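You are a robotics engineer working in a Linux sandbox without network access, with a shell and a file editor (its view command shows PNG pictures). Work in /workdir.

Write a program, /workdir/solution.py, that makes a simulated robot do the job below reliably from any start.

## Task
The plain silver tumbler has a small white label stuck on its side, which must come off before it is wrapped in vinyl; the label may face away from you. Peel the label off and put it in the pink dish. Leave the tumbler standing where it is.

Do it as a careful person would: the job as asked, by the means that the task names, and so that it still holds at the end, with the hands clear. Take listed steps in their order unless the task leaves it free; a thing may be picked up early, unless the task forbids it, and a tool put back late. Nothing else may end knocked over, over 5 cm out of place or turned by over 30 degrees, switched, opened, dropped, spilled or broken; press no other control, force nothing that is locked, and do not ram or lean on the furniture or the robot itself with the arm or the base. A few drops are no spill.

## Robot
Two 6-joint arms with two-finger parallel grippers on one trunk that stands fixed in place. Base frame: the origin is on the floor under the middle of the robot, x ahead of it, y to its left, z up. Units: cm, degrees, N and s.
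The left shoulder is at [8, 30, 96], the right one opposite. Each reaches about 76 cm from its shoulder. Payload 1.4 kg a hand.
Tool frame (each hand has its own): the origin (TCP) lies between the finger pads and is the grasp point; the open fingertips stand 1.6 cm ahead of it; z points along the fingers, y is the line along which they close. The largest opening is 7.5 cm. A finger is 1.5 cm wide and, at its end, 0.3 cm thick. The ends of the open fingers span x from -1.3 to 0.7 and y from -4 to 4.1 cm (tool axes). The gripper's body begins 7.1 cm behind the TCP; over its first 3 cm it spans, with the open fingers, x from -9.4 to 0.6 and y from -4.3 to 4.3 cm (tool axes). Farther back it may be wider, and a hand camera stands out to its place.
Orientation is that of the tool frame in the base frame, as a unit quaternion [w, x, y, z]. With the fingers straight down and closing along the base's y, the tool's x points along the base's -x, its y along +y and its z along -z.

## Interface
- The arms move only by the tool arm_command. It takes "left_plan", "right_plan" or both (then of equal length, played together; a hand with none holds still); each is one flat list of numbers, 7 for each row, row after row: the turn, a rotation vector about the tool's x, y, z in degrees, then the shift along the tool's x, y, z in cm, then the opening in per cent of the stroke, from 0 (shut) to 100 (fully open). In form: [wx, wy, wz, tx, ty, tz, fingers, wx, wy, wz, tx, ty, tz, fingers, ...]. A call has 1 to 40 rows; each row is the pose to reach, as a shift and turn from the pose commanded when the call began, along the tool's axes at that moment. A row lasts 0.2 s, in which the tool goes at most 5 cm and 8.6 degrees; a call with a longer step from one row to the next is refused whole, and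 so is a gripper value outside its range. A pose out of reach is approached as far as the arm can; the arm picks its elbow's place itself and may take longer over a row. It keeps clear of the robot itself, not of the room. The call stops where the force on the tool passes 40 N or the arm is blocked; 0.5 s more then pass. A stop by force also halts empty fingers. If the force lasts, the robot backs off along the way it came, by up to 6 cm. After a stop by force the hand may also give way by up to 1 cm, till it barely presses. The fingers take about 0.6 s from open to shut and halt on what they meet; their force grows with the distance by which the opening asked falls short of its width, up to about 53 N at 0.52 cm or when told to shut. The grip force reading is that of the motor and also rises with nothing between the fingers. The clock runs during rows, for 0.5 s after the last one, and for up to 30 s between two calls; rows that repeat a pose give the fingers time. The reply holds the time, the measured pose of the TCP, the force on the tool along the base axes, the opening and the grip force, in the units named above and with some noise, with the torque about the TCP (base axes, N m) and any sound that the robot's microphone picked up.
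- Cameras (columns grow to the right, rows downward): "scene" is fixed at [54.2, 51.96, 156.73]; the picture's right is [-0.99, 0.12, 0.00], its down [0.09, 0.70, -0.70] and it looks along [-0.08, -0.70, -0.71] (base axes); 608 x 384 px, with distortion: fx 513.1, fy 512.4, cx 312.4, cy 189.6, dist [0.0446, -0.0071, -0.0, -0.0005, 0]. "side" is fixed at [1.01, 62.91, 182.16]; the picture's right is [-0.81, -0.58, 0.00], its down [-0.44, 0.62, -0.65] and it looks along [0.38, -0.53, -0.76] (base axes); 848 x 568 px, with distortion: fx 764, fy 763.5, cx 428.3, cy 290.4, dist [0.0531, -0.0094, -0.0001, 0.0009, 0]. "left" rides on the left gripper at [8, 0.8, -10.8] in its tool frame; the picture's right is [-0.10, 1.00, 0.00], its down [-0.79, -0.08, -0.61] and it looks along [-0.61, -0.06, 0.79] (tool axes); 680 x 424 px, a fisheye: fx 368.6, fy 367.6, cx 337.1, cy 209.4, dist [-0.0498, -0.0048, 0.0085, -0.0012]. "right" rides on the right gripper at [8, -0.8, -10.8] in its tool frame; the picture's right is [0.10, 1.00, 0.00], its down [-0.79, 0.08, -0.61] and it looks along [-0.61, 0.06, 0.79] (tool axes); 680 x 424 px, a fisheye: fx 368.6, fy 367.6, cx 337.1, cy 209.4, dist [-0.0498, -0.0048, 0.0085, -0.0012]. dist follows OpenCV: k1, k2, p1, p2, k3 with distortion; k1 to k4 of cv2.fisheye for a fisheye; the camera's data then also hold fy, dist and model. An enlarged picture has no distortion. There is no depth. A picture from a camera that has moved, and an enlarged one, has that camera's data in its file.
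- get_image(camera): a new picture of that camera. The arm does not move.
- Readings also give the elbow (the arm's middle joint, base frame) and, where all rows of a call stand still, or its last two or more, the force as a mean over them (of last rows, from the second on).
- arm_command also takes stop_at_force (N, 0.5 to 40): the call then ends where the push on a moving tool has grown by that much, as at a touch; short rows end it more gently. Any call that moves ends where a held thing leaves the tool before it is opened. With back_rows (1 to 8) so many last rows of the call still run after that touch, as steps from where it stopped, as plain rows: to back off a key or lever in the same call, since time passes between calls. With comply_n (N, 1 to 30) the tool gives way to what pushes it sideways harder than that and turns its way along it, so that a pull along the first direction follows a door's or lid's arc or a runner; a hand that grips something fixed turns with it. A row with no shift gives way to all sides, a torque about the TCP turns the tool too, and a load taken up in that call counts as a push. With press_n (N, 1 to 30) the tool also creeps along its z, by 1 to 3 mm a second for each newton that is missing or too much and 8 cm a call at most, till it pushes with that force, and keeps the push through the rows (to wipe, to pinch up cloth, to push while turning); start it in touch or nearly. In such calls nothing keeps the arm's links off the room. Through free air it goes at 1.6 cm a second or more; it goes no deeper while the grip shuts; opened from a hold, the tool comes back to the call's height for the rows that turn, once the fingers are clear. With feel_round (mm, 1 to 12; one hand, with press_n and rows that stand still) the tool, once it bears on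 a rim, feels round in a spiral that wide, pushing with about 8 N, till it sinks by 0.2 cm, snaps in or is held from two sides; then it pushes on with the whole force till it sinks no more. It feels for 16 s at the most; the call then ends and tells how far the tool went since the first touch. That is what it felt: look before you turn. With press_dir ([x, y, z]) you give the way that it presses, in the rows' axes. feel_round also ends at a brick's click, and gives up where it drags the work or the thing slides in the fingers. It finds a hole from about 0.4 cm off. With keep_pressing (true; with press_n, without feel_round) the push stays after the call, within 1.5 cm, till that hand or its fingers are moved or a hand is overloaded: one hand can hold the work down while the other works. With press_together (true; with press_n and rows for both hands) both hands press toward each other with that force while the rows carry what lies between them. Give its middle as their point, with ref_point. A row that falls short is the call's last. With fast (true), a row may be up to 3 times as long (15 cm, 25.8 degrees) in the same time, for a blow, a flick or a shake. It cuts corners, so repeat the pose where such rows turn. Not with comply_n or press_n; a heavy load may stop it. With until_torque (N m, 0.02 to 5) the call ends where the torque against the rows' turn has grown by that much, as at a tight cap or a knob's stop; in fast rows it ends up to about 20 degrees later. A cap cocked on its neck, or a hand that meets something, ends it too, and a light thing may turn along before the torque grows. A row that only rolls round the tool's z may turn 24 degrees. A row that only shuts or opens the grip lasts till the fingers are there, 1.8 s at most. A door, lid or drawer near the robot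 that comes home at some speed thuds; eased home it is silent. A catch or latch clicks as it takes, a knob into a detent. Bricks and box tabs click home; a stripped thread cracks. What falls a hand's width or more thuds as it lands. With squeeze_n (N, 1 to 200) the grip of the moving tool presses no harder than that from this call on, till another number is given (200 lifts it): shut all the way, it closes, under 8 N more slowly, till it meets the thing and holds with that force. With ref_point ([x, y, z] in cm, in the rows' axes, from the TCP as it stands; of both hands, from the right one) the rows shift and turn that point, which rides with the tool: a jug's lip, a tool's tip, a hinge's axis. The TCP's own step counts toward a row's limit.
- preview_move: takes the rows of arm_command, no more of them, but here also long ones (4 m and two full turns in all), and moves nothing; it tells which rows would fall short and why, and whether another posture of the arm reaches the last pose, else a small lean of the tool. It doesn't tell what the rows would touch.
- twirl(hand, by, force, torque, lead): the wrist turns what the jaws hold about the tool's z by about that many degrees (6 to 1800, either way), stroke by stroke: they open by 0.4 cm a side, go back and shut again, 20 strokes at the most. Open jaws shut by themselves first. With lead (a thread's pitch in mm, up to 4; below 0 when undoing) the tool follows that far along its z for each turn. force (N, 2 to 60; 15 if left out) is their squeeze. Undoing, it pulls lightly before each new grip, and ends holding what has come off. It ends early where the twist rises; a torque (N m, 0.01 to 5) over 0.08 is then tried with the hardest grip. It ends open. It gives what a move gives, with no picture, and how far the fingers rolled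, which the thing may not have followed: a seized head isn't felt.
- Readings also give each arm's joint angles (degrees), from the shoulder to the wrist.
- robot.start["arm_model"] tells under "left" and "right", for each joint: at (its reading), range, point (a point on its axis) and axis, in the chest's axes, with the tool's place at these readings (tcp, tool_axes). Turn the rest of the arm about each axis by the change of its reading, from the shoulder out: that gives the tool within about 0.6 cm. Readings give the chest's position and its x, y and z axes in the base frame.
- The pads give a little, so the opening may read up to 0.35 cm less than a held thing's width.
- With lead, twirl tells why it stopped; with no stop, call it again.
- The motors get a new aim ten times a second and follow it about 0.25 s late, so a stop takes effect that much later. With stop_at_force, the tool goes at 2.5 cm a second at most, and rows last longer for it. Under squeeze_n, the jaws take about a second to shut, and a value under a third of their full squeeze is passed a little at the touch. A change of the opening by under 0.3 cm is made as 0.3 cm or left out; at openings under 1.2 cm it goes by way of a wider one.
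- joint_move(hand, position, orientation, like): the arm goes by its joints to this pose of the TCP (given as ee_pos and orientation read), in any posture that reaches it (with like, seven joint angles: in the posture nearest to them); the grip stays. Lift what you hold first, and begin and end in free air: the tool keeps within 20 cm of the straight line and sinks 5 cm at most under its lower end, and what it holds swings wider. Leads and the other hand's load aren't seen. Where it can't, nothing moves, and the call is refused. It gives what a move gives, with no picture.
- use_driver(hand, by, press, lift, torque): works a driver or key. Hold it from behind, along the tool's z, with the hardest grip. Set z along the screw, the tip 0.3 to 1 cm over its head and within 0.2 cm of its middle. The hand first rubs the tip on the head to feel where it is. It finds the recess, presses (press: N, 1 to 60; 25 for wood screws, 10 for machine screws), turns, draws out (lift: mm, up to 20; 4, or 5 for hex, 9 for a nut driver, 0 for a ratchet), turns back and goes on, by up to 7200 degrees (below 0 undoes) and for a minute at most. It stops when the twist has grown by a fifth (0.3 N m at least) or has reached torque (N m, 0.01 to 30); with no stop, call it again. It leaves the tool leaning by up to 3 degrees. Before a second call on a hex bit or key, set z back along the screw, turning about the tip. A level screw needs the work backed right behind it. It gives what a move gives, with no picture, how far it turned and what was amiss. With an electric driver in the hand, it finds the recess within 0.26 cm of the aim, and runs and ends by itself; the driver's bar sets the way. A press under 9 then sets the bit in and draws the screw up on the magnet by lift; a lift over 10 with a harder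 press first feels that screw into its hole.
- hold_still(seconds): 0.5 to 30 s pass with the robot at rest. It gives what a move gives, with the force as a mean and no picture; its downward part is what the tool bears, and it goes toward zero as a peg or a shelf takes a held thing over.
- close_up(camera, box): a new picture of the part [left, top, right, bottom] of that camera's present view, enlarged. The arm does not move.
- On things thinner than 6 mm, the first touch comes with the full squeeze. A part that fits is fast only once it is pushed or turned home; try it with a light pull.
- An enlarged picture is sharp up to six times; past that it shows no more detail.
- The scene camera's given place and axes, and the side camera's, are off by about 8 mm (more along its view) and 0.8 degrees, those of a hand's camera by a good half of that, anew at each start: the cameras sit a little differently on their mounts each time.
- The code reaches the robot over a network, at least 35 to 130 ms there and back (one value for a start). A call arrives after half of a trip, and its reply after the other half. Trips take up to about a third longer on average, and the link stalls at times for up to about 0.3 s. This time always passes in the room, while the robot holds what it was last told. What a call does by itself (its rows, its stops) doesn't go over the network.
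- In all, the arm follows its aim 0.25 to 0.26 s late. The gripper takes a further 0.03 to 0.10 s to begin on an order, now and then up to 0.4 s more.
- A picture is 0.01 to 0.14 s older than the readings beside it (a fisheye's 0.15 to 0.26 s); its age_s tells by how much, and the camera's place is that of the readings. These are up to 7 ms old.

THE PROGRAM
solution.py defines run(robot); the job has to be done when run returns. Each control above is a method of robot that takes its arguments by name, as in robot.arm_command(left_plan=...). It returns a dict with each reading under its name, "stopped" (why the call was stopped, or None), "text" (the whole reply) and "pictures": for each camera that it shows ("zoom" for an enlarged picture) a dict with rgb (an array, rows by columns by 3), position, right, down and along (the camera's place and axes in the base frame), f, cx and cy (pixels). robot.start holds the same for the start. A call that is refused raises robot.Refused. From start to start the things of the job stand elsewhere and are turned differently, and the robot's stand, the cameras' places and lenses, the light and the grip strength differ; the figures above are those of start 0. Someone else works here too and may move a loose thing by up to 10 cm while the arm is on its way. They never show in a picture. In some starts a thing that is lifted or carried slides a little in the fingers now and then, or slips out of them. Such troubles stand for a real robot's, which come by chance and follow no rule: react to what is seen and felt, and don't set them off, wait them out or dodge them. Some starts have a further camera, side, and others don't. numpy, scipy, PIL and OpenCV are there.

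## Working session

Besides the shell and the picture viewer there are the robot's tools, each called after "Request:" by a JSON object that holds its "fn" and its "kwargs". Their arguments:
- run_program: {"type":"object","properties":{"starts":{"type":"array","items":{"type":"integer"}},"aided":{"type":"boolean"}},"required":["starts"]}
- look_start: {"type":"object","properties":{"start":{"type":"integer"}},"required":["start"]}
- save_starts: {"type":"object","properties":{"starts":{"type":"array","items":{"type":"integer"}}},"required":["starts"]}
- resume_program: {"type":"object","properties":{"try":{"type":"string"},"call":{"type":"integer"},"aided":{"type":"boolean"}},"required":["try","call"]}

Start 0 reads:
t: 0.0
left_ee_pos: [39.7, 30.07, 88.49]
left_orientation: [0.0, 0.0, 1.0, -0.004]
left_ft_force: [0.2, 0.5, -0.6]
left_torque: [-0.01, 0.0, -0.01]
left_grip_width: 7.5
left_grip_force: 0.1
left_joint angles: [-0.3, 26.8, 0.0, 93.2, 60.0, 89.5, -0.3]
left_elbow: [19.89, 30.09, 119.61]
right_ee_pos: [39.78, -29.95, 88.45]
right_orientation: [0.002, -0.005, 1.0, -0.003]
right_ft_force: [1.0, 0.5, -0.2]
right_torque: [-0.01, 0.02, 0.02]
right_grip_width: 7.5
right_grip_force: 0.0
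right_joint angles: [0.3, 26.8, 0.0, 93.3, 59.8, 90.3, -0.3]
right_elbow: [19.91, -29.89, 119.58]
chest position: [-0.0, -0.01, 96.0]
chest axes: [[1.0, 0.0, 0.0], [0.0, 1.0, 0.0], [0.0, 0.0, 1.0]]
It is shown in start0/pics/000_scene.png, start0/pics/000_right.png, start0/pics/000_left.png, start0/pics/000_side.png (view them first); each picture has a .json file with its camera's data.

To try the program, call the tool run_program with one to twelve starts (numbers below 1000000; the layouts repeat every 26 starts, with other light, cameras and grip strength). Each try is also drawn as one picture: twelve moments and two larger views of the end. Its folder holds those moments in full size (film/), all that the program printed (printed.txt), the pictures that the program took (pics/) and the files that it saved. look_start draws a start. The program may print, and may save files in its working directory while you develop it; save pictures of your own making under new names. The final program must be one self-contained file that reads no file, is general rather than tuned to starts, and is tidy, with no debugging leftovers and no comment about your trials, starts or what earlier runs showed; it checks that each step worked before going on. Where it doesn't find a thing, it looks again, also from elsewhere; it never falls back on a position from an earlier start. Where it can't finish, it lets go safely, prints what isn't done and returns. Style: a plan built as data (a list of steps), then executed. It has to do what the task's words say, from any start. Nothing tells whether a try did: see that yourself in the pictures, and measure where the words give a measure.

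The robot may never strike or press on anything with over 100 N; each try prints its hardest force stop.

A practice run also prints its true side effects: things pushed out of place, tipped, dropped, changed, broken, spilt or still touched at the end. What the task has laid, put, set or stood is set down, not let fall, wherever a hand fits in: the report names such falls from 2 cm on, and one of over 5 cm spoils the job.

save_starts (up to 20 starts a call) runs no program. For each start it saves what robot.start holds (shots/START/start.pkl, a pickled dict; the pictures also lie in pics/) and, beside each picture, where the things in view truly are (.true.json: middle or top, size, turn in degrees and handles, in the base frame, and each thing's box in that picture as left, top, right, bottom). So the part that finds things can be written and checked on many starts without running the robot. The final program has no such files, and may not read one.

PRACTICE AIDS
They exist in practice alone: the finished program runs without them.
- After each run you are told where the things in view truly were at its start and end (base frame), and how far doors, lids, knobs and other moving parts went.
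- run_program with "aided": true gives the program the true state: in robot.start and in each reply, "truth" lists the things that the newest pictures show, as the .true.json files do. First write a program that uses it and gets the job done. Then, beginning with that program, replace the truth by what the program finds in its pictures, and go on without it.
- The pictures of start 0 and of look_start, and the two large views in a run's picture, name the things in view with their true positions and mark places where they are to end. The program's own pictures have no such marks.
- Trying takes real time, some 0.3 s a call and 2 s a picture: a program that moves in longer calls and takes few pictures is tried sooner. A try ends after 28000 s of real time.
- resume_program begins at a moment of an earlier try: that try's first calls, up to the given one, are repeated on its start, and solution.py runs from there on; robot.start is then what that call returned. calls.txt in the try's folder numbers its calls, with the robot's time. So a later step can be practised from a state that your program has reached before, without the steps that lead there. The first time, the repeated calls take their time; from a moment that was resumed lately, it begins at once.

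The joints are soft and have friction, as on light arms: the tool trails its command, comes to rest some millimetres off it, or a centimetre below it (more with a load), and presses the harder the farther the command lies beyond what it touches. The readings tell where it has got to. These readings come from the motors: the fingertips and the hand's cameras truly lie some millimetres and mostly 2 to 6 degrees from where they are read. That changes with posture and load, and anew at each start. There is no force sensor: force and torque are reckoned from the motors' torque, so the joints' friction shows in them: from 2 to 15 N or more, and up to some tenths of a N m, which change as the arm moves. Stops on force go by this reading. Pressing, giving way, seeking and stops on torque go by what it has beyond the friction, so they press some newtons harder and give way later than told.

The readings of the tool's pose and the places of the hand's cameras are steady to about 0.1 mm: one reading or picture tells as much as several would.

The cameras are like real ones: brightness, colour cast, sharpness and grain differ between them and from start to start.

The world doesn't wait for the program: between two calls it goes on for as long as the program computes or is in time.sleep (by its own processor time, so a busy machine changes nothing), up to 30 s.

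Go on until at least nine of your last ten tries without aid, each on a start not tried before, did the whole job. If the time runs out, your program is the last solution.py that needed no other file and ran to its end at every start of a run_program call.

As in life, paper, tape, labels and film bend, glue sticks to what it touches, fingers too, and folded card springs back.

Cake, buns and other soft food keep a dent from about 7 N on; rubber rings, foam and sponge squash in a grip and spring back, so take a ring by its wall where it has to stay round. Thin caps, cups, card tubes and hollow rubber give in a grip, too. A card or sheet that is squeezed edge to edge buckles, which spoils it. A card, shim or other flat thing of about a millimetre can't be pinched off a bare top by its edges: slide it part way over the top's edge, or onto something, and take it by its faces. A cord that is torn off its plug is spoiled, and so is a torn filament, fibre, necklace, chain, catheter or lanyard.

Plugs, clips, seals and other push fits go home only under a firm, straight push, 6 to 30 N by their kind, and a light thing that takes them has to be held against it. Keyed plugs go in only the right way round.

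```bash
cd /workdir; ls -laR . | head -60; cat start0/pics/*.json; nproc; free -g; python3 -c "import cv2, scipy, numpy; print(cv2.__version__, scipy.__version__, numpy.__version__)"
```

```text
.:
total 16
drwxr-xr-x  4 agent agent 4096 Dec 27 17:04 .
drwxr-xr-x 22 root  root  4096 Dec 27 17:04 ..
drwxr-xr-x  2 agent agent 4096 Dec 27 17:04 pics
drwxr-xr-x  3 agent agent 4096 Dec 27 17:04 start0

./pics:
total 8
drwxr-xr-x 2 agent agent 4096 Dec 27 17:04 .
drwxr-xr-x 4 agent agent 4096 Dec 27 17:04 ..

./start0:
total 12
drwxr-xr-x 3 agent agent 4096 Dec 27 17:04 .
drwxr-xr-x 4 agent agent 4096 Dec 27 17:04 ..
drwxr-xr-x 2 agent agent 4096 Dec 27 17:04 pics

./start0/pics:
total 1908
drwxr-xr-x 2 agent agent   4096 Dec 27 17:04 .
drwxr-xr-x 3 agent agent   4096 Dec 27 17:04 ..
-rw-r--r-- 1 agent agent    275 Jan  1  1970 000_left.json
-rw-r--r-- 1 agent agent 435140 Jan  1  1970 000_left.png
-rw-r--r-- 1 agent agent    273 Jan  1  1970 000_right.json
-rw-r--r-- 1 agent agent 380358 Jan  1  1970 000_right.png
-rw-r--r-- 1 agent agent    271 Jan  1  1970 000_scene.json
-rw-r--r-- 1 agent agent 393636 Jan  1  1970 000_scene.png
-rw-r--r-- 1 agent agent    274 Jan  1  1970 000_side.json
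-rw-r--r-- 1 agent agent 712409 Jan  1  1970 000_side.png
{"position": [31.67, 30.87, 99.23], "right": [0.0974, 0.9952, -0.0084], "down": [0.7869, -0.0718, 0.6128], "along": [0.6093, -0.0663, -0.7902], "f": 368.6, "cx": 337.1, "cy": 209.4, "fy": 367.6, "dist": [-0.0498, -0.0048, 0.0085, -0.0012], "model": "fisheye", "age_s": 0.205}{"position": [31.73, -30.82, 99.17], "right": [-0.107, 0.9942, -0.0061], "down": [0.7844, 0.0882, 0.6138], "along": [0.6109, 0.061, -0.7894], "f": 368.6, "cx": 337.1, "cy": 209.4, "fy": 367.6, "dist": [-0.0498, -0.0048, 0.0085, -0.0012], "model": "fisheye", "age_s": 0.174}{"position": [54.2, 51.96, 156.73], "right": [-0.9928, 0.1197, 0.0], "down": [0.085, 0.7048, -0.7043], "along": [-0.0843, -0.6992, -0.7099], "f": 513.1, "cx": 312.4, "cy": 189.6, "fy": 512.4, "dist": [0.0446, -0.0071, -0.0, -0.0005, 0], "model": "radial", "age_s": 0.101}{"position": [1.01, 62.91, 182.16], "right": [-0.815, -0.5795, 0.0], "down": [-0.4413, 0.6207, -0.6481], "along": [0.3755, -0.5282, -0.7616], "f": 764.0, "cx": 428.3, "cy": 290.4, "fy": 763.5, "dist": [0.0531, -0.0094, -0.0001, 0.0009, 0], "model": "radial", "age_s": 0.094}2
               total        used        free      shared  buff/cache   available
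Mem:               3           0           3           0           0           3
Swap:              0           0           0
4.12.0 1.16.1 2.3.5
```

View /workdir/start0/pics/000_scene.png

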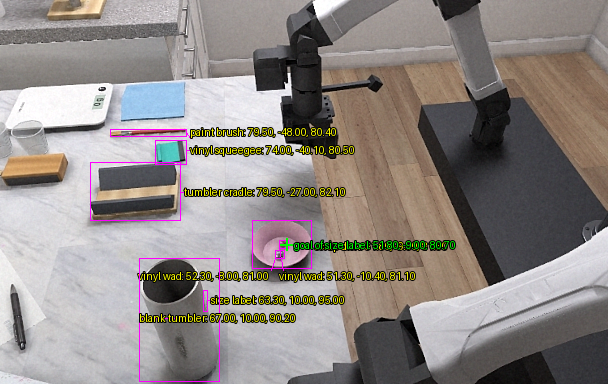

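View /workdir/start0/pics/000_side.png

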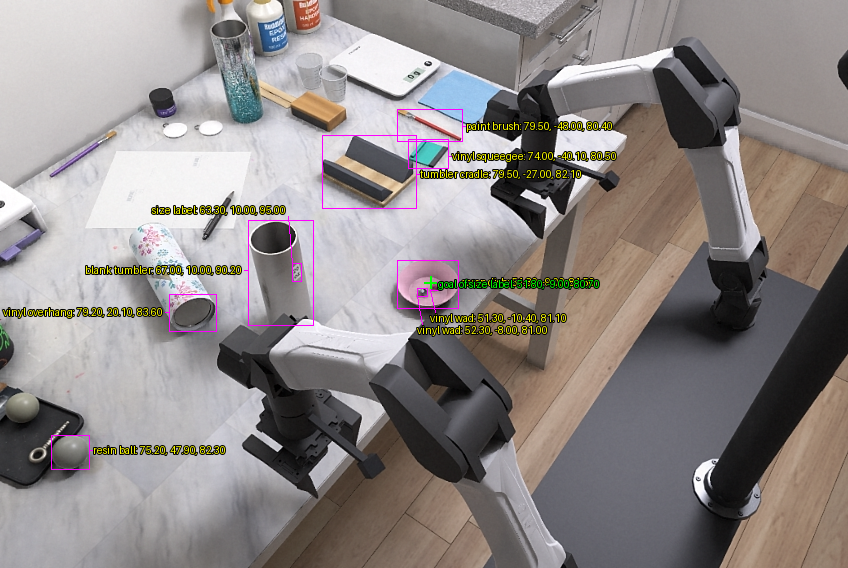

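View /workdir/start0/pics/000_left.png

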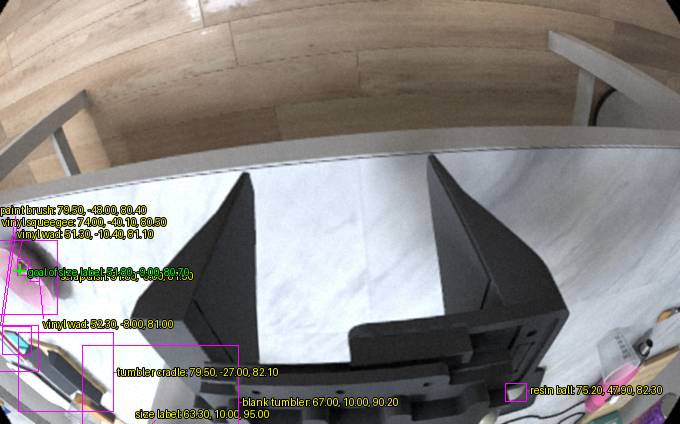

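View /workdir/start0/pics/000_right.png

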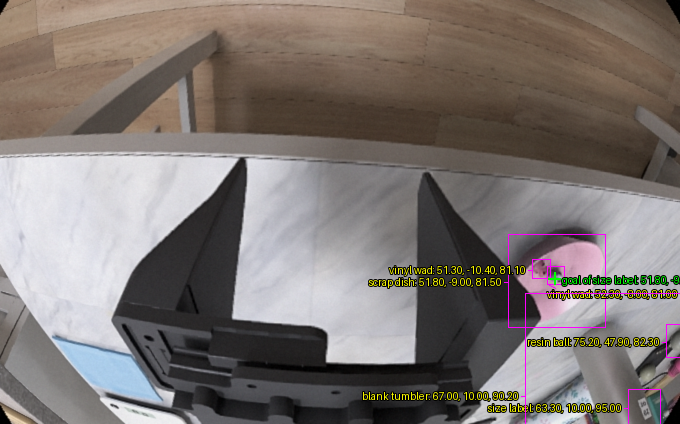

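Request:
{"fn": "save_starts", "kwargs": {"starts": [0,1,2,3,4,5,6,7,8,9,10,11,12,13,14,15,16,17,18,19]}}

```text
shots/0: start.pkl, pics/000_scene.true.json, pics/000_right.true.json, pics/000_left.true.json, pics/000_side.true.json
shots/1: start.pkl, pics/000_scene.true.json, pics/000_right.true.json, pics/000_left.true.json, pics/000_side.true.json
shots/2: start.pkl, pics/000_scene.true.json, pics/000_right.true.json, pics/000_left.true.json, pics/000_side.true.json
shots/3: start.pkl, pics/000_scene.true.json, pics/000_right.true.json, pics/000_left.true.json, pics/000_side.true.json
shots/4: start.pkl, pics/000_scene.true.json, pics/000_right.true.json, pics/000_left.true.json, pics/000_side.true.json
shots/5: start.pkl, pics/000_scene.true.json, pics/000_right.true.json, pics/000_left.true.json, pics/000_side.true.json
shots/6: start.pkl, pics/000_scene.true.json, pics/000_right.true.json, pics/000_left.true.json, pics/000_side.true.json
shots/7: start.pkl, pics/000_scene.true.json, pics/000_right.true.json, pics/000_left.true.json, pics/000_side.true.json
shots/8: start.pkl, pics/000_scene.true.json, pics/000_right.true.json, pics/000_left.true.json, pics/000_side.true.json
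shots/9: start.pkl, pics/000_scene.true.json, pics/000_right.true.json, pics/000_left.true.json, pics/000_side.true.json
shots/10: start.pkl, pics/000_scene.true.json, pics/000_right.true.json, pics/000_left.true.json, pics/000_side.true.json
shots/11: start.pkl, pics/000_scene.true.json, pics/000_right.true.json, pics/000_left.true.json, pics/000_side.true.json
shots/12: start.pkl, pics/000_scene.true.json, pics/000_right.true.json, pics/000_left.true.json, pics/000_side.true.json
shots/13: start.pkl, pics/000_scene.true.json, pics/000_right.true.json, pics/000_left.true.json, pics/000_side.true.json
shots/14: start.pkl, pics/000_scene.true.json, pics/000_right.true.json, pics/000_left.true.json, pics/000_side.true.json
shots/15: start.pkl, pics/000_scene.true.json, pics/000_right.true.json, pics/000_left.true.json, pics/000_side.true.json
shots/16: start.pkl, pics/000_scene.true.json, pics/000_right.true.json, pics/000_left.true.json, pics/000_side.true.json
shots/17: start.pkl, pics/000_scene.true.json, pics/000_right.true.json, pics/000_left.true.json, pics/000_side.true.json
shots/18: start.pkl, pics/000_scene.true.json, pics/000_right.true.json, pics/000_left.true.json, pics/000_side.true.json
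shots/19: start.pkl, pics/000_scene.true.json, pics/000_right.true.json, pics/000_left.true.json, pics/000_side.true.json
```

Request:
{"fn": "save_starts", "kwargs": {"starts": [20,21,22,23,24,25,26,27,28,29,30,31,32,33,34,35,36,37,38,39]}}

```text
shots/20: start.pkl, pics/000_scene.true.json, pics/000_right.true.json, pics/000_left.true.json, pics/000_side.true.json
shots/21: start.pkl, pics/000_scene.true.json, pics/000_right.true.json, pics/000_left.true.json, pics/000_side.true.json
shots/22: start.pkl, pics/000_scene.true.json, pics/000_right.true.json, pics/000_left.true.json, pics/000_side.true.json
shots/23: start.pkl, pics/000_scene.true.json, pics/000_right.true.json, pics/000_left.true.json, pics/000_side.true.json
shots/24: start.pkl, pics/000_scene.true.json, pics/000_right.true.json, pics/000_left.true.json, pics/000_side.true.json
shots/25: start.pkl, pics/000_scene.true.json, pics/000_right.true.json, pics/000_left.true.json, pics/000_side.true.json
shots/26: start.pkl, pics/000_scene.true.json, pics/000_right.true.json, pics/000_left.true.json, pics/000_side.true.json
shots/27: start.pkl, pics/000_scene.true.json, pics/000_right.true.json, pics/000_left.true.json, pics/000_side.true.json
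shots/28: start.pkl, pics/000_scene.true.json, pics/000_right.true.json, pics/000_left.true.json, pics/000_side.true.json
shots/29: start.pkl, pics/000_scene.true.json, pics/000_right.true.json, pics/000_left.true.json, pics/000_side.true.json
shots/30: start.pkl, pics/000_scene.true.json, pics/000_right.true.json, pics/000_left.true.json, pics/000_side.true.json
shots/31: start.pkl, pics/000_scene.true.json, pics/000_right.true.json, pics/000_left.true.json, pics/000_side.true.json
shots/32: start.pkl, pics/000_scene.true.json, pics/000_right.true.json, pics/000_left.true.json, pics/000_side.true.json
shots/33: start.pkl, pics/000_scene.true.json, pics/000_right.true.json, pics/000_left.true.json, pics/000_side.true.json
shots/34: start.pkl, pics/000_scene.true.json, pics/000_right.true.json, pics/000_left.true.json, pics/000_side.true.json
shots/35: start.pkl, pics/000_scene.true.json, pics/000_right.true.json, pics/000_left.true.json, pics/000_side.true.json
shots/36: start.pkl, pics/000_scene.true.json, pics/000_right.true.json, pics/000_left.true.json, pics/000_side.true.json
shots/37: start.pkl, pics/000_scene.true.json, pics/000_right.true.json, pics/000_left.true.json, pics/000_side.true.json
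shots/38: start.pkl, pics/000_scene.true.json, pics/000_right.true.json, pics/000_left.true.json, pics/000_side.true.json
shots/39: start.pkl, pics/000_scene.true.json, pics/000_right.true.json, pics/000_left.true.json, pics/000_side.true.json
```

```bash
cd /workdir; cat shots/0/pics/000_side.true.json; echo; python3 -c "
import pickle
s=pickle.load(open('shots/0/start.pkl','rb'))
for k,v in s.items():
    if k=='pictures':
        for c,p in v.items(): print(c,{a:(b if a!='rgb' else b.shape) for a,b in p.items()})
    else: print(k,repr(v))
"; ls shots/0/pics
```

```text
{"time_s": 0.0, "things": [{"name": "size label", "centre": [63.3, 10.0, 95.0], "size": [1.6, 3.0, 0.0], "yaw": -90.0, "tilt": 90, "foot_top_z": [93.5, 96.5], "box": [292, 263, 301, 281]}, {"name": "scrap dish", "centre": [51.8, -9.0, 81.5], "size": [10.8, 10.8, 3.0], "yaw": -112.0, "tilt": 0, "foot_top_z": [80.0, 83.0], "box": [397, 260, 458, 308]}, {"name": "vinyl wad", "centre": [51.3, -10.4, 81.1], "size": [1.7, 1.5, 1.3], "yaw": -112.0, "tilt": 0, "foot_top_z": [80.4, 81.7], "box": [430, 282, 440, 290]}, {"name": "vinyl wad", "centre": [52.3, -8.0, 81.0], "size": [1.7, 1.7, 1.2], "yaw": -112.0, "tilt": 0, "foot_top_z": [80.4, 81.6], "box": [417, 288, 427, 296]}, {"name": "blank tumbler", "centre": [67.0, 10.0, 90.2], "size": [7.4, 7.4, 20.5], "yaw": -180.0, "tilt": 0, "foot_top_z": [80.0, 100.5], "box": [248, 220, 313, 325]}, {"name": "vinyl squeegee", "centre": [74.0, -40.1, 80.5], "size": [7.0, 6.0, 1.1], "yaw": -82.0, "tilt": 0, "foot_top_z": [80.0, 81.1], "box": [408, 139, 448, 168]}, {"name": "resin ball", "centre": [75.2, 47.9, 82.3], "size": [4.7, 4.6, 4.6], "yaw": -90.0, "tilt": 0, "foot_top_z": [80.0, 84.6], "box": [51, 435, 89, 469]}, {"name": "tumbler cradle", "centre": [79.5, -27.0,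 82.1], "size": [11.0, 16.0, 4.2], "yaw": -90.0, "tilt": 0, "foot_top_z": [80.0, 84.2], "box": [322, 135, 416, 208]}, {"name": "vinyl overhang", "centre": [79.2, 20.1, 83.6], "corners": [[81.0, 23.3, 83.6], [80.1, 23.7, 83.6], [77.4, 16.8, 83.7], [78.3, 16.5, 83.7]], "top_z": 87.4, "own_corners": [[78.7, 20.2, 80.0], [78.7, 20.2, 80.0], [79.6, 19.9, 80.0], [79.6, 19.9, 80.0]], "lies_open": 0.39, "box": [169, 294, 216, 331]}, {"name": "paint brush", "centre": [79.5, -48.0, 80.4], "size": [17.0, 1.4, 0.9], "yaw": -2.0, "tilt": 0, "foot_top_z": [80.0, 80.9], "box": [397, 109, 462, 141]}]}
stopped None
text 't: 0.0\nleft_ee_pos: [39.7, 30.07, 88.49]\nleft_orientation: [0.0, 0.0, 1.0, -0.004]\nleft_ft_force: [0.2, 0.5, -0.6]\nleft_torque: [-0.01, 0.0, -0.01]\nleft_grip_width: 7.5\nleft_grip_force: 0.1\nleft_joint angles: [-0.3, 26.8, 0.0, 93.2, 60.0, 89.5, -0.3]\nleft_elbow: [19.89, 30.09, 119.61]\nright_ee_pos: [39.78, -29.95, 88.45]\nright_orientation: [0.002, -0.005, 1.0, -0.003]\nright_ft_force: [1.0, 0.5, -0.2]\nright_torque: [-0.01, 0.02, 0.02]\nright_grip_width: 7.5\nright_grip_force: 0.0\nright_joint angles: [0.3, 26.8, 0.0, 93.3, 59.8, 90.3, -0.3]\nright_elbow: [19.91, -29.89, 119.58]\nchest position: [-0.0, -0.01, 96.0]\nchest axes: [[1.0, 0.0, 0.0], [0.0, 1.0, 0.0], [0.0, 0.0, 1.0]]'
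t 0.0
left_ee_pos [39.7, 30.07, 88.49]
left_orientation [0.0, 0.0, 1.0, -0.004]
left_ft_force [0.2, 0.5, -0.6]
left_torque [-0.01, 0.0, -0.01]
left_grip_width 7.5
left_grip_force 0.1
left_joint angles [-0.3, 26.8, 0.0, 93.2, 60.0, 89.5, -0.3]
left_elbow [19.89, 30.09, 119.61]
right_ee_pos [39.78, -29.95, 88.45]
right_orientation [0.002, -0.005, 1.0, -0.003]
right_ft_force [1.0, 0.5, -0.2]
right_torque [-0.01, 0.02, 0.02]
right_grip_width 7.5
right_grip_force 0.0
right_joint angles [0.3, 26.8, 0.0, 93.3, 59.8, 90.3, -0.3]
right_elbow [19.91, -29.89, 119.58]
chest position [-0.0, -0.01, 96.0]
chest axes [[1.0, 0.0, 0.0], [0.0, 1.0, 0.0], [0.0, 0.0, 1.0]]
scene {'position': array([ 54.2 ,  51.96, 156.73]), 'right': array([-0.9928,  0.1197,  0.    ]), 'down': array([ 0.085 ,  0.7048, -0.7043]), 'along': array([-0.0843, -0.6992, -0.7099]), 'f': 513.1, 'cx': 312.4, 'cy': 189.6, 'fy': 512.4, 'dist': array([ 0.0446, -0.0071, -0.    , -0.0005,  0.    ]), 'model': 'radial', 'age_s': 0.101, 'rgb': (384, 608, 3)}
right {'position': array([ 31.73, -30.82,  99.17]), 'right': array([-0.107 ,  0.9942, -0.0061]), 'down': array([0.7844, 0.0882, 0.6138]), 'along': array([ 0.6109,  0.061 , -0.7894]), 'f': 368.6, 'cx': 337.1, 'cy': 209.4, 'fy': 367.6, 'dist': array([-0.0498, -0.0048,  0.0085, -0.0012]), 'model': 'fisheye', 'age_s': 0.174, 'rgb': (424, 680, 3)}
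left {'position': array([31.67, 30.87, 99.23]), 'right': array([ 0.0974,  0.9952, -0.0084]), 'down': array([ 0.7869, -0.0718,  0.6128]), 'along': array([ 0.6093, -0.0663, -0.7902]), 'f': 368.6, 'cx': 337.1, 'cy': 209.4, 'fy': 367.6, 'dist': array([-0.0498, -0.0048,  0.0085, -0.0012]), 'model': 'fisheye', 'age_s': 0.205, 'rgb': (424, 680, 3)}
side {'position': array([  1.01,  62.91, 182.16]), 'right': array([-0.815 , -0.5795,  0.    ]), 'down': array([-0.4413,  0.6207, -0.6481]), 'along': array([ 0.3755, -0.5282, -0.7616]), 'f': 764.0, 'cx': 428.3, 'cy': 290.4, 'fy': 763.5, 'dist': array([ 0.0531, -0.0094, -0.0001,  0.0009,  0.    ]), 'model': 'radial', 'age_s': 0.094, 'rgb': (568, 848, 3)}
arm_model {'left': {'at': [-0.31, 26.77, 0.0, 93.24, 59.99, 89.52, -0.29], 'range': [[-148.0, 173.0], [-88.0, 118.0], [0.0, 0.0], [2.0, 175.0], [-88.0, 88.0], [2.0, 178.0], [-118.0, 118.0]], 'point': [[6.0, 30.0, -4.09], [8.0, 30.01, 0.0], [8.0, 30.01, 0.0], [19.89, 30.07, 23.57], [44.11, 30.21, 16.51], [48.06, 30.23, 9.11], [44.11, 30.18, 5.58]], 'axis': [[0.0, 0.0, -1.0], [-0.0055, 1.0, 0.0], [0.0, 0.0, 0.0], [-0.0055, 1.0, 0.0], [-0.0055, 1.0, 0.0], [1.0, 0.0055, -0.0001], [0.0, 0.0083, 1.0]], 'slides': [False, False, False, False, False, False, False], 'tcp': [39.71, 30.07, -7.52], 'tool_axes': [[-1.0, -0.0003, 0.0], [-0.0003, 1.0, -0.0083], [0.0, -0.0083, -1.0]]}, 'right': {'at': [0.29, 26.82, 0.0, 93.26, 59.77, 90.35, -0.27], 'range': [[-148.0, 173.0], [-88.0, 118.0], [0.0, 0.0], [2.0, 175.0], [-88.0, 88.0], [2.0, 178.0], [-118.0, 118.0]], 'point': [[6.0, -30.0, -4.09], [8.0, -29.99, 0.0], [8.0, -29.99, 0.0], [19.91, -29.93, 23.56], [44.12, -29.81, 16.47], [48.09, -29.79, 9.08], [44.15, -29.83, 5.54]], 'axis': [[0.0, 0.0, 1.0], [-0.005, 1.0, 0.0], [0.0, 0.0, 0.0], [-0.005, 1.0, 0.0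], [-0.005, 1.0, 0.0], [-1.0, -0.005, -0.0027], [0.0028, -0.006, -1.0]], 'slides': [False, False, False, False, False, False, False], 'tcp': [39.79, -29.95, -7.57], 'tool_axes': [[-1.0, -0.0098, -0.0027], [-0.0098, 0.9999, -0.006], [0.0028, -0.006, -1.0]]}}
000_left.json
000_left.png
000_left.true.json
000_right.json
000_right.png
000_right.true.json
000_scene.json
000_scene.png
000_scene.true.json
000_side.json
000_side.png
000_side.true.json
```

```bash
cd /workdir; cat > survey.py <<'E'
import pickle,json,glob,numpy as np,sys
for i in range(40):
    s=pickle.load(open(f'shots/{i}/start.pkl','rb'))
    T={}
    for f in glob.glob(f'shots/{i}/pics/*.true.json'):
        for t in json.load(open(f))['things']: T.setdefault(t['name'],t)
    tu=T.get('blank tumbler');l=T.get('size label');d=T.get('scrap dish')
    az=np.degrees(np.arctan2(l['centre'][1]-tu['centre'][1],l['centre'][0]-tu['centre'][0])) if l else None
    print(i,'side' in s['pictures'],'T',tu['centre'],tu['size'],tu['yaw'],'L',l and (l['centre'],l['size'],l['yaw'],l['tilt'],round(az)),'D',d and (d['centre'],d['size']),s['pictures']['scene']['position'],s['left_ee_pos'])
    print('      ',{k:v['centre'] for k,v in T.items() if k not in('blank tumbler','size label','scrap dish','vinyl wad')})
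E
python3 survey.py
```

```text
0 True T [67.0, 10.0, 90.2] [7.4, 7.4, 20.5] -180.0 L ([63.3, 10.0, 95.0], [1.6, 3.0, 0.0], -90.0, 90, 180) D ([51.8, -9.0, 81.5], [10.8, 10.8, 3.0]) [ 54.2   51.96 156.73] [39.7, 30.07, 88.49]
       {'vinyl squeegee': [74.0, -40.1, 80.5], 'resin ball': [75.2, 47.9, 82.3], 'tumbler cradle': [79.5, -27.0, 82.1], 'vinyl overhang': [79.2, 20.1, 83.6], 'paint brush': [79.5, -48.0, 80.4]}
1 True T [72.0, 5.0, 90.2] [7.4, 7.4, 20.5] -180.0 L ([68.3, 5.0, 95.0], [1.6, 3.0, 0.0], -90.0, 90, 180) D ([66.6, -22.8, 81.5], [10.8, 10.8, 3.0]) [ 36.23  53.39 160.76] [39.77, 30.01, 88.53]
       {'resin ball': [80.2, 42.9, 82.3], 'vinyl squeegee': [79.0, -45.1, 80.5]}
2 True T [72.0, 5.0, 90.2] [7.4, 7.4, 20.5] -180.0 L ([68.3, 5.0, 95.0], [1.6, 3.0, 0.0], -90.0, 90, 180) D ([77.4, -12.9, 81.5], [10.8, 10.8, 3.0]) [ 10.59 -48.77 195.88] [39.76, 30.08, 88.55]
       {'resin ball': [80.2, 42.9, 82.3], 'vinyl squeegee': [79.0, -45.1, 80.5]}
3 True T [72.0, 0.0, 90.2] [7.4, 7.4, 20.5] -180.0 L ([68.3, 0.0, 95.0], [1.6, 3.0, 0.0], -90.0, 90, 180) D ([60.1, -23.7, 81.5], [10.8, 10.8, 3.0]) [ -6.47 -80.98 162.67] [39.62, 30.01, 88.52]
       {'resin ball': [80.2, 37.9, 82.3]}
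4 True T [72.0, 10.0, 90.2] [7.4, 7.4, 20.5] -180.0 L ([68.3, 10.0, 95.0], [1.6, 3.0, 0.0], -90.0, 90, 180) D ([77.2, -10.0, 81.5], [10.8, 10.8, 3.0]) [ -5.21  88.75 213.68] [39.75, 30.33, 88.59]
       {'vinyl squeegee': [79.0, -40.1, 80.5], 'resin ball': [80.2, 47.9, 82.3]}
5 True T [72.0, 0.0, 90.2] [7.4, 7.4, 20.5] -180.0 L ([68.3, 0.0, 95.0], [1.6, 3.0, 0.0], -90.0, 90, 180) D ([60.4, -5.5, 81.5], [10.8, 10.8, 3.0]) [ 34.4   54.31 154.59] [39.78, 29.75, 88.55]
       {'resin ball': [80.2, 37.9, 82.3]}
6 True T [77.0, 10.0, 90.2] [7.4, 7.4, 20.5] -180.0 L ([73.3, 10.0, 95.0], [1.6, 3.0, 0.0], -90.0, 90, 180) D ([64.3, 2.1, 81.5], [10.8, 10.8, 3.0]) [ 21.66  40.76 161.02] [39.36, 30.02, 88.84]
       {}
7 True T [72.0, 10.0, 90.2] [7.4, 7.4, 20.5] -180.0 L ([68.3, 10.0, 95.0], [1.6, 3.0, 0.0], -90.0, 90, 180) D ([59.9, -6.2, 81.5], [10.8, 10.8, 3.0]) [ 69.45 -66.49 138.62] [39.69, 30.08, 88.49]
       {'vinyl squeegee': [79.0, -40.1, 80.5], 'resin ball': [80.2, 47.9, 82.3]}
8 True T [72.0, 5.0, 90.2] [7.4, 7.4, 20.5] -180.0 L ([68.3, 5.0, 95.0], [1.6, 3.0, 0.0], -90.0, 90, 180) D ([76.2, -17.0, 81.5], [10.8, 10.8, 3.0]) [ 52.25 -72.66 140.36] [39.93, 30.15, 88.54]
       {'resin ball': [80.2, 42.9, 82.3], 'vinyl squeegee': [79.0, -45.1, 80.5]}
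9 True T [72.0, 5.0, 90.2] [7.4, 7.4, 20.5] -180.0 L ([68.3, 5.0, 95.0], [1.6, 3.0, 0.0], -90.0, 90, 180) D ([73.5, -15.3, 81.5], [10.8, 10.8, 3.0]) [ 29.74  56.54 151.82] [39.34, 29.8, 89.1]
       {'vinyl squeegee': [79.0, -45.1, 80.5], 'resin ball': [80.2, 42.9, 82.3]}
10 True T [72.0, 5.0, 90.2] [7.4, 7.4, 20.5] -180.0 L ([68.3, 5.0, 95.0], [1.6, 3.0, 0.0], -90.0, 90, 180) D ([57.7, -5.9, 81.5], [10.8, 10.8, 3.0]) [ 14.27  44.7  153.94] [39.79, 30.32, 88.56]
       {'resin ball': [80.2, 42.9, 82.3], 'vinyl squeegee': [79.0, -45.1, 80.5]}Traceback (most recent call last):
  File "/workdir/survey.py", line 8, in <module>
    az=np.degrees(np.arctan2(l['centre'][1]-tu['centre'][1],l['centre'][0]-tu['centre'][0])) if l else None
                                            ~~^^^^^^^^^^
TypeError: 'NoneType' object is not subscriptable
```

```bash
cd /workdir; cat > survey.py <<'E'
import pickle,json,glob,numpy as np,sys
for i in range(40):
    s=pickle.load(open(f'shots/{i}/start.pkl','rb'))
    T={};seen={}
    for f in glob.glob(f'shots/{i}/pics/*.true.json'):
        for t in json.load(open(f))['things']: T.setdefault(t['name'],t); seen.setdefault(t['name'],[]).append(f.split('_')[-1][:2])
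    tu=T.get('blank tumbler');l=T.get('size label');d=T.get('scrap dish')
    az=np.degrees(np.arctan2(l['centre'][1]-tu['centre'][1],l['centre'][0]-tu['centre'][0])) if l and tu else None
    print(i,'side' in s['pictures'],'T',tu and (tu['centre'],tu['size'],tu['yaw']),seen.get('blank tumbler'),'L',l and (l['centre'],l['size'],l['yaw'],az),'D',d and (d['centre']),seen.get('scrap dish'),s['pictures']['scene']['position'],s['pictures']['scene']['rgb'].shape)
E
python3 survey.py
python3 - <<'E'
import pickle,cv2,numpy as np
for cam in ['scene','side']:
  for b in range(3):
    ims=[]
    for i in range(b*9,b*9+9):
        s=pickle.load(open(f'shots/{i}/start.pkl','rb'))
        im=s['pictures'][cam]['rgb'][...,::-1] if cam in s['pictures'] else np.zeros((384,608,3),np.uint8)
        im=cv2.resize(np.ascontiguousarray(im),(608,400),interpolation=cv2.INTER_AREA)
        cv2.putText(im,str(i),(5,25),0,1,(0,255,255),2)
        ims.append(im)
    cv2.imwrite(f'pics/m_{cam}{b}.png',np.vstack([np.hstack(ims[j:j+3]) for j in (0,3,6)]))
E
```

```text
0 True T ([67.0, 10.0, 90.2], [7.4, 7.4, 20.5], -180.0) ['si', 'sc', 'ri', 'le'] L ([63.3, 10.0, 95.0], [1.6, 3.0, 0.0], -90.0, np.float64(180.0)) D [51.8, -9.0, 81.5] ['si', 'sc', 'ri', 'le'] [ 54.2   51.96 156.73] (384, 608, 3)
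1 True T ([72.0, 5.0, 90.2], [7.4, 7.4, 20.5], -180.0) ['si', 'sc', 'ri', 'le'] L ([68.3, 5.0, 95.0], [1.6, 3.0, 0.0], -90.0, np.float64(180.0)) D [66.6, -22.8, 81.5] ['si', 'sc', 'ri', 'le'] [ 36.23  53.39 160.76] (384, 608, 3)
2 True T ([72.0, 5.0, 90.2], [7.4, 7.4, 20.5], -180.0) ['si', 'sc', 'ri', 'le'] L ([68.3, 5.0, 95.0], [1.6, 3.0, 0.0], -90.0, np.float64(180.0)) D [77.4, -12.9, 81.5] ['si', 'sc', 'ri', 'le'] [ 10.59 -48.77 195.88] (384, 608, 3)
3 True T ([72.0, 0.0, 90.2], [7.4, 7.4, 20.5], -180.0) ['si', 'sc', 'ri', 'le'] L ([68.3, 0.0, 95.0], [1.6, 3.0, 0.0], -90.0, np.float64(180.0)) D [60.1, -23.7, 81.5] ['si', 'sc', 'ri', 'le'] [ -6.47 -80.98 162.67] (384, 608, 3)
4 True T ([72.0, 10.0, 90.2], [7.4, 7.4, 20.5], -180.0) ['si', 'sc', 'ri', 'le'] L ([68.3, 10.0, 95.0], [1.6, 3.0, 0.0], -90.0, np.float64(180.0)) D [77.2, -10.0, 81.5] ['si', 'sc', 'ri', 'le'] [ -5.21  88.75 213.68] (384, 608, 3)
5 True T ([72.0, 0.0, 90.2], [7.4, 7.4, 20.5], -180.0) ['si', 'sc', 'ri', 'le'] L ([68.3, 0.0, 95.0], [1.6, 3.0, 0.0], -90.0, np.float64(180.0)) D [60.4, -5.5, 81.5] ['si', 'sc', 'ri', 'le'] [ 34.4   54.31 154.59] (384, 608, 3)
6 True T ([77.0, 10.0, 90.2], [7.4, 7.4, 20.5], -180.0) ['si', 'sc', 'ri', 'le'] L ([73.3, 10.0, 95.0], [1.6, 3.0, 0.0], -90.0, np.float64(180.0)) D [64.3, 2.1, 81.5] ['si', 'sc', 'ri', 'le'] [ 21.66  40.76 161.02] (384, 608, 3)
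7 True T ([72.0, 10.0, 90.2], [7.4, 7.4, 20.5], -180.0) ['si', 'sc', 'ri', 'le'] L ([68.3, 10.0, 95.0], [1.6, 3.0, 0.0], -90.0, np.float64(180.0)) D [59.9, -6.2, 81.5] ['si', 'sc', 'ri', 'le'] [ 69.45 -66.49 138.62] (384, 608, 3)
8 True T ([72.0, 5.0, 90.2], [7.4, 7.4, 20.5], -180.0) ['si', 'sc', 'ri', 'le'] L ([68.3, 5.0, 95.0], [1.6, 3.0, 0.0], -90.0, np.float64(180.0)) D [76.2, -17.0, 81.5] ['si', 'sc', 'ri', 'le'] [ 52.25 -72.66 140.36] (384, 608, 3)
9 True T ([72.0, 5.0, 90.2], [7.4, 7.4, 20.5], -180.0) ['si', 'sc', 'ri', 'le'] L ([68.3, 5.0, 95.0], [1.6, 3.0, 0.0], -90.0, np.float64(180.0)) D [73.5, -15.3, 81.5] ['si', 'sc', 'ri', 'le'] [ 29.74  56.54 151.82] (384, 608, 3)
10 True T ([72.0, 5.0, 90.2], [7.4, 7.4, 20.5], -180.0) ['si', 'sc', 'ri', 'le'] L ([68.3, 5.0, 95.0], [1.6, 3.0, 0.0], -90.0, np.float64(180.0)) D [57.7, -5.9, 81.5] ['si', 'sc', 'ri', 'le'] [ 14.27  44.7  153.94] (384, 608, 3)
11 True T None None L ([73.3, 0.0, 95.0], [1.6, 3.0, 0.0], -90.0, None) D [58.7, -8.5, 81.5] ['si', 'sc', 'ri', 'le'] [ 24.46 -45.46 159.18] (384, 608, 3)
12 True T ([77.0, 5.0, 90.2], [7.4, 7.4, 20.5], -180.0) ['si', 'sc', 'ri', 'le'] L ([73.3, 5.0, 95.0], [1.6, 3.0, 0.0], -90.0, np.float64(180.0)) D [60.6, -19.1, 81.5] ['si', 'sc', 'ri', 'le'] [ 83.08 -91.45 163.73] (384, 608, 3)
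13 True T None None L ([73.3, 5.0, 95.0], [1.6, 3.0, 0.0], -90.0, None) D [69.3, -18.9, 81.5] ['si', 'sc', 'ri', 'le'] [ 80.71 -50.26 159.98] (384, 608, 3)
14 True T ([77.0, 5.0, 90.2], [7.4, 7.4, 20.5], -180.0) ['si', 'sc', 'ri', 'le'] L ([73.3, 5.0, 95.0], [1.6, 3.0, 0.0], -90.0, np.float64(180.0)) D [79.7, -12.1, 81.5] ['si', 'sc', 'ri', 'le'] [ 13.91  58.1  192.3 ] (384, 608, 3)
15 True T ([72.0, 10.0, 90.2], [7.4, 7.4, 20.5], -180.0) ['si', 'sc', 'ri', 'le'] L ([68.3, 10.0, 95.0], [1.6, 3.0, 0.0], -90.0, np.float64(180.0)) D [65.1, -7.5, 81.5] ['si', 'sc', 'ri', 'le'] [ 26.49  50.84 155.37] (384, 608, 3)
16 True T ([72.0, 5.0, 90.2], [7.4, 7.4, 20.5], -180.0) ['si', 'sc', 'ri', 'le'] L ([68.3, 5.0, 95.0], [1.6, 3.0, 0.0], -90.0, np.float64(180.0)) D [64.9, -8.4, 81.5] ['si', 'sc', 'ri', 'le'] [ -4.89 -75.77 221.67] (384, 608, 3)
17 True T ([67.0, 5.0, 90.2], [7.4, 7.4, 20.5], -180.0) ['si', 'sc', 'ri', 'le'] L ([63.3, 5.0, 95.0], [1.6, 3.0, 0.0], -90.0, np.float64(180.0)) D [56.1, -10.8, 81.5] ['si', 'sc', 'ri', 'le'] [ 29.07  61.91 192.6 ] (384, 608, 3)
18 True T ([72.0, 5.0, 90.2], [7.4, 7.4, 20.5], -180.0) ['si', 'sc', 'ri', 'le'] L ([68.3, 5.0, 95.0], [1.6, 3.0, 0.0], -90.0, np.float64(180.0)) D [71.8, -10.5, 81.5] ['si', 'sc', 'ri', 'le'] [ 57.49 -66.86 147.58] (384, 608, 3)
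19 True T ([72.0, 10.0, 90.2], [7.4, 7.4, 20.5], -180.0) ['si', 'sc', 'ri', 'le'] L ([68.3, 10.0, 95.0], [1.6, 3.0, 0.0], -90.0, np.float64(180.0)) D [54.2, 0.8, 81.5] ['si', 'sc', 'ri', 'le'] [ 14.32 -69.3  182.84] (384, 608, 3)
20 True T ([67.0, 5.0, 90.2], [7.4, 7.4, 20.5], -180.0) ['si', 'sc', 'ri', 'le'] L ([63.3, 5.0, 95.0], [1.6, 3.0, 0.0], -90.0, np.float64(180.0)) D [69.2, -12.1, 81.5] ['si', 'sc', 'ri', 'le'] [ 24.37  41.42 161.54] (384, 608, 3)
21 True T ([72.0, 5.0, 90.2], [7.4, 7.4, 20.5], -180.0) ['si', 'sc', 'ri', 'le'] L ([68.3, 5.0, 95.0], [1.6, 3.0, 0.0], -90.0, np.float64(180.0)) D [64.6, -19.3, 81.5] ['si', 'sc', 'ri', 'le'] [ 12.27  53.3  192.8 ] (384, 608, 3)
22 True T ([72.0, 0.0, 90.2], [7.4, 7.4, 20.5], -180.0) ['si', 'sc', 'ri', 'le'] L ([68.3, 0.0, 95.0], [1.6, 3.0, 0.0], -90.0, np.float64(180.0)) D [62.8, -14.0, 81.5] ['si', 'sc', 'ri', 'le'] [  7.4   79.32 168.59] (384, 608, 3)
23 True T ([77.0, 5.0, 90.2], [7.4, 7.4, 20.5], -180.0) ['si', 'sc', 'ri', 'le'] L ([73.3, 5.0, 95.0], [1.6, 3.0, 0.0], -90.0, np.float64(180.0)) D [71.3, -24.0, 81.5] ['si', 'sc', 'ri', 'le'] [ 52.08  60.59 158.17] (384, 608, 3)
24 True T ([67.0, 10.0, 90.2], [7.4, 7.4, 20.5], -180.0) ['si', 'sc', 'ri', 'le'] L ([63.3, 10.0, 95.0], [1.6, 3.0, 0.0], -90.0, np.float64(180.0)) D [63.0, -2.2, 81.5] ['si', 'sc', 'ri', 'le'] [ 78.76 -96.55 156.78] (384, 608, 3)
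25 True T ([67.0, 5.0, 90.2], [7.4, 7.4, 20.5], -180.0) ['si', 'sc', 'ri', 'le'] L ([63.3, 5.0, 95.0], [1.6, 3.0, 0.0], -90.0, np.float64(180.0)) D [50.4, -13.0, 81.5] ['si', 'sc', 'ri', 'le'] [ -3.08  64.72 178.2 ] (384, 608, 3)
26 True T ([67.0, 10.0, 90.2], [7.4, 7.4, 20.5], -180.0) ['si', 'sc', 'ri', 'le'] L ([63.3, 10.0, 95.0], [1.6, 3.0, 0.0], -90.0, np.float64(180.0)) D [51.8, -9.0, 81.5] ['si', 'sc', 'ri', 'le'] [ 18.14  63.19 189.13] (384, 608, 3)
27 True T ([72.0, 5.0, 90.2], [7.4, 7.4, 20.5], -180.0) ['si', 'sc', 'ri', 'le'] L ([68.3, 5.0, 95.0], [1.6, 3.0, 0.0], -90.0, np.float64(180.0)) D [66.6, -22.8, 81.5] ['si', 'sc', 'ri', 'le'] [ 67.39 -63.94 152.98] (384, 608, 3)
28 True T ([72.0, 5.0, 90.2], [7.4, 7.4, 20.5], -180.0) ['si', 'sc', 'ri', 'le'] L ([68.3, 5.0, 95.0], [1.6, 3.0, 0.0], -90.0, np.float64(180.0)) D [77.4, -12.9, 81.5] ['si', 'sc', 'ri', 'le'] [ 28.17 -53.73 154.99] (384, 608, 3)
29 True T ([72.0, 0.0, 90.2], [7.4, 7.4, 20.5], -180.0) ['si', 'sc', 'ri', 'le'] L ([68.3, 0.0, 95.0], [1.6, 3.0, 0.0], -90.0, np.float64(180.0)) D [60.1, -23.7, 81.5] ['si', 'sc', 'ri', 'le'] [ 22.89  87.55 172.8 ] (384, 608, 3)
30 True T ([72.0, 10.0, 90.2], [7.4, 7.4, 20.5], -180.0) ['si', 'sc', 'ri', 'le'] L ([68.3, 10.0, 95.0], [1.6, 3.0, 0.0], -90.0, np.float64(180.0)) D [77.2, -10.0, 81.5] ['si', 'sc', 'ri', 'le'] [ 31.22  42.67 165.32] (384, 608, 3)
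31 True T ([72.0, 0.0, 90.2], [7.4, 7.4, 20.5], -180.0) ['si', 'sc', 'ri', 'le'] L ([68.3, 0.0, 95.0], [1.6, 3.0, 0.0], -90.0, np.float64(180.0)) D [60.4, -5.5, 81.5] ['si', 'sc', 'ri', 'le'] [ 11.95  40.87 154.61] (384, 608, 3)
32 True T ([77.0, 10.0, 90.2], [7.4, 7.4, 20.5], -180.0) ['si', 'sc', 'ri', 'le'] L ([73.3, 10.0, 95.0], [1.6, 3.0, 0.0], -90.0, np.float64(180.0)) D [64.3, 2.1, 81.5] ['si', 'sc', 'ri', 'le'] [ 57.69  69.56 140.68] (384, 608, 3)
33 True T ([72.0, 10.0, 90.2], [7.4, 7.4, 20.5], -180.0) ['si', 'sc', 'ri', 'le'] L ([68.3, 10.0, 95.0], [1.6, 3.0, 0.0], -90.0, np.float64(180.0)) D [59.9, -6.2, 81.5] ['si', 'sc', 'ri', 'le'] [ 20.28  48.55 154.03] (384, 608, 3)
34 True T ([72.0, 5.0, 90.2], [7.4, 7.4, 20.5], -180.0) ['si', 'sc', 'ri', 'le'] L ([68.3, 5.0, 95.0], [1.6, 3.0, 0.0], -90.0, np.float64(180.0)) D [76.2, -17.0, 81.5] ['si', 'sc', 'ri', 'le'] [ 28.6   43.1  163.94] (384, 608, 3)
35 True T ([72.0, 5.0, 90.2], [7.4, 7.4, 20.5], -180.0) ['si', 'sc', 'ri', 'le'] L ([68.3, 5.0, 95.0], [1.6, 3.0, 0.0], -90.0, np.float64(180.0)) D [73.5, -15.3, 81.5] ['si', 'sc', 'ri', 'le'] [ 10.66 -53.12 193.03] (384, 608, 3)
36 True T ([72.0, 5.0, 90.2], [7.4, 7.4, 20.5], -180.0) ['si', 'sc', 'ri', 'le'] L ([68.3, 5.0, 95.0], [1.6, 3.0, 0.0], -90.0, np.float64(180.0)) D [57.7, -5.9, 81.5] ['si', 'sc', 'ri', 'le'] [ 17.96 -66.21 186.4 ] (384, 608, 3)
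37 True T None None L ([73.3, 0.0, 95.0], [1.6, 3.0, 0.0], -90.0, None) D [58.7, -8.5, 81.5] ['si', 'sc', 'ri', 'le'] [ 13.83  73.43 178.73] (384, 608, 3)
38 True T ([77.0, 5.0, 90.2], [7.4, 7.4, 20.5], -180.0) ['si', 'sc', 'ri', 'le'] L ([73.3, 5.0, 95.0], [1.6, 3.0, 0.0], -90.0, np.float64(180.0)) D [60.6, -19.1, 81.5] ['si', 'sc', 'ri', 'le'] [  7.32  54.51 189.96] (384, 608, 3)
39 True T None None L ([73.3, 5.0, 95.0], [1.6, 3.0, 0.0], -90.0, None) D [69.3, -18.9, 81.5] ['si', 'sc', 'ri', 'le'] [ 82.7   62.34 146.59] (384, 608, 3)
```

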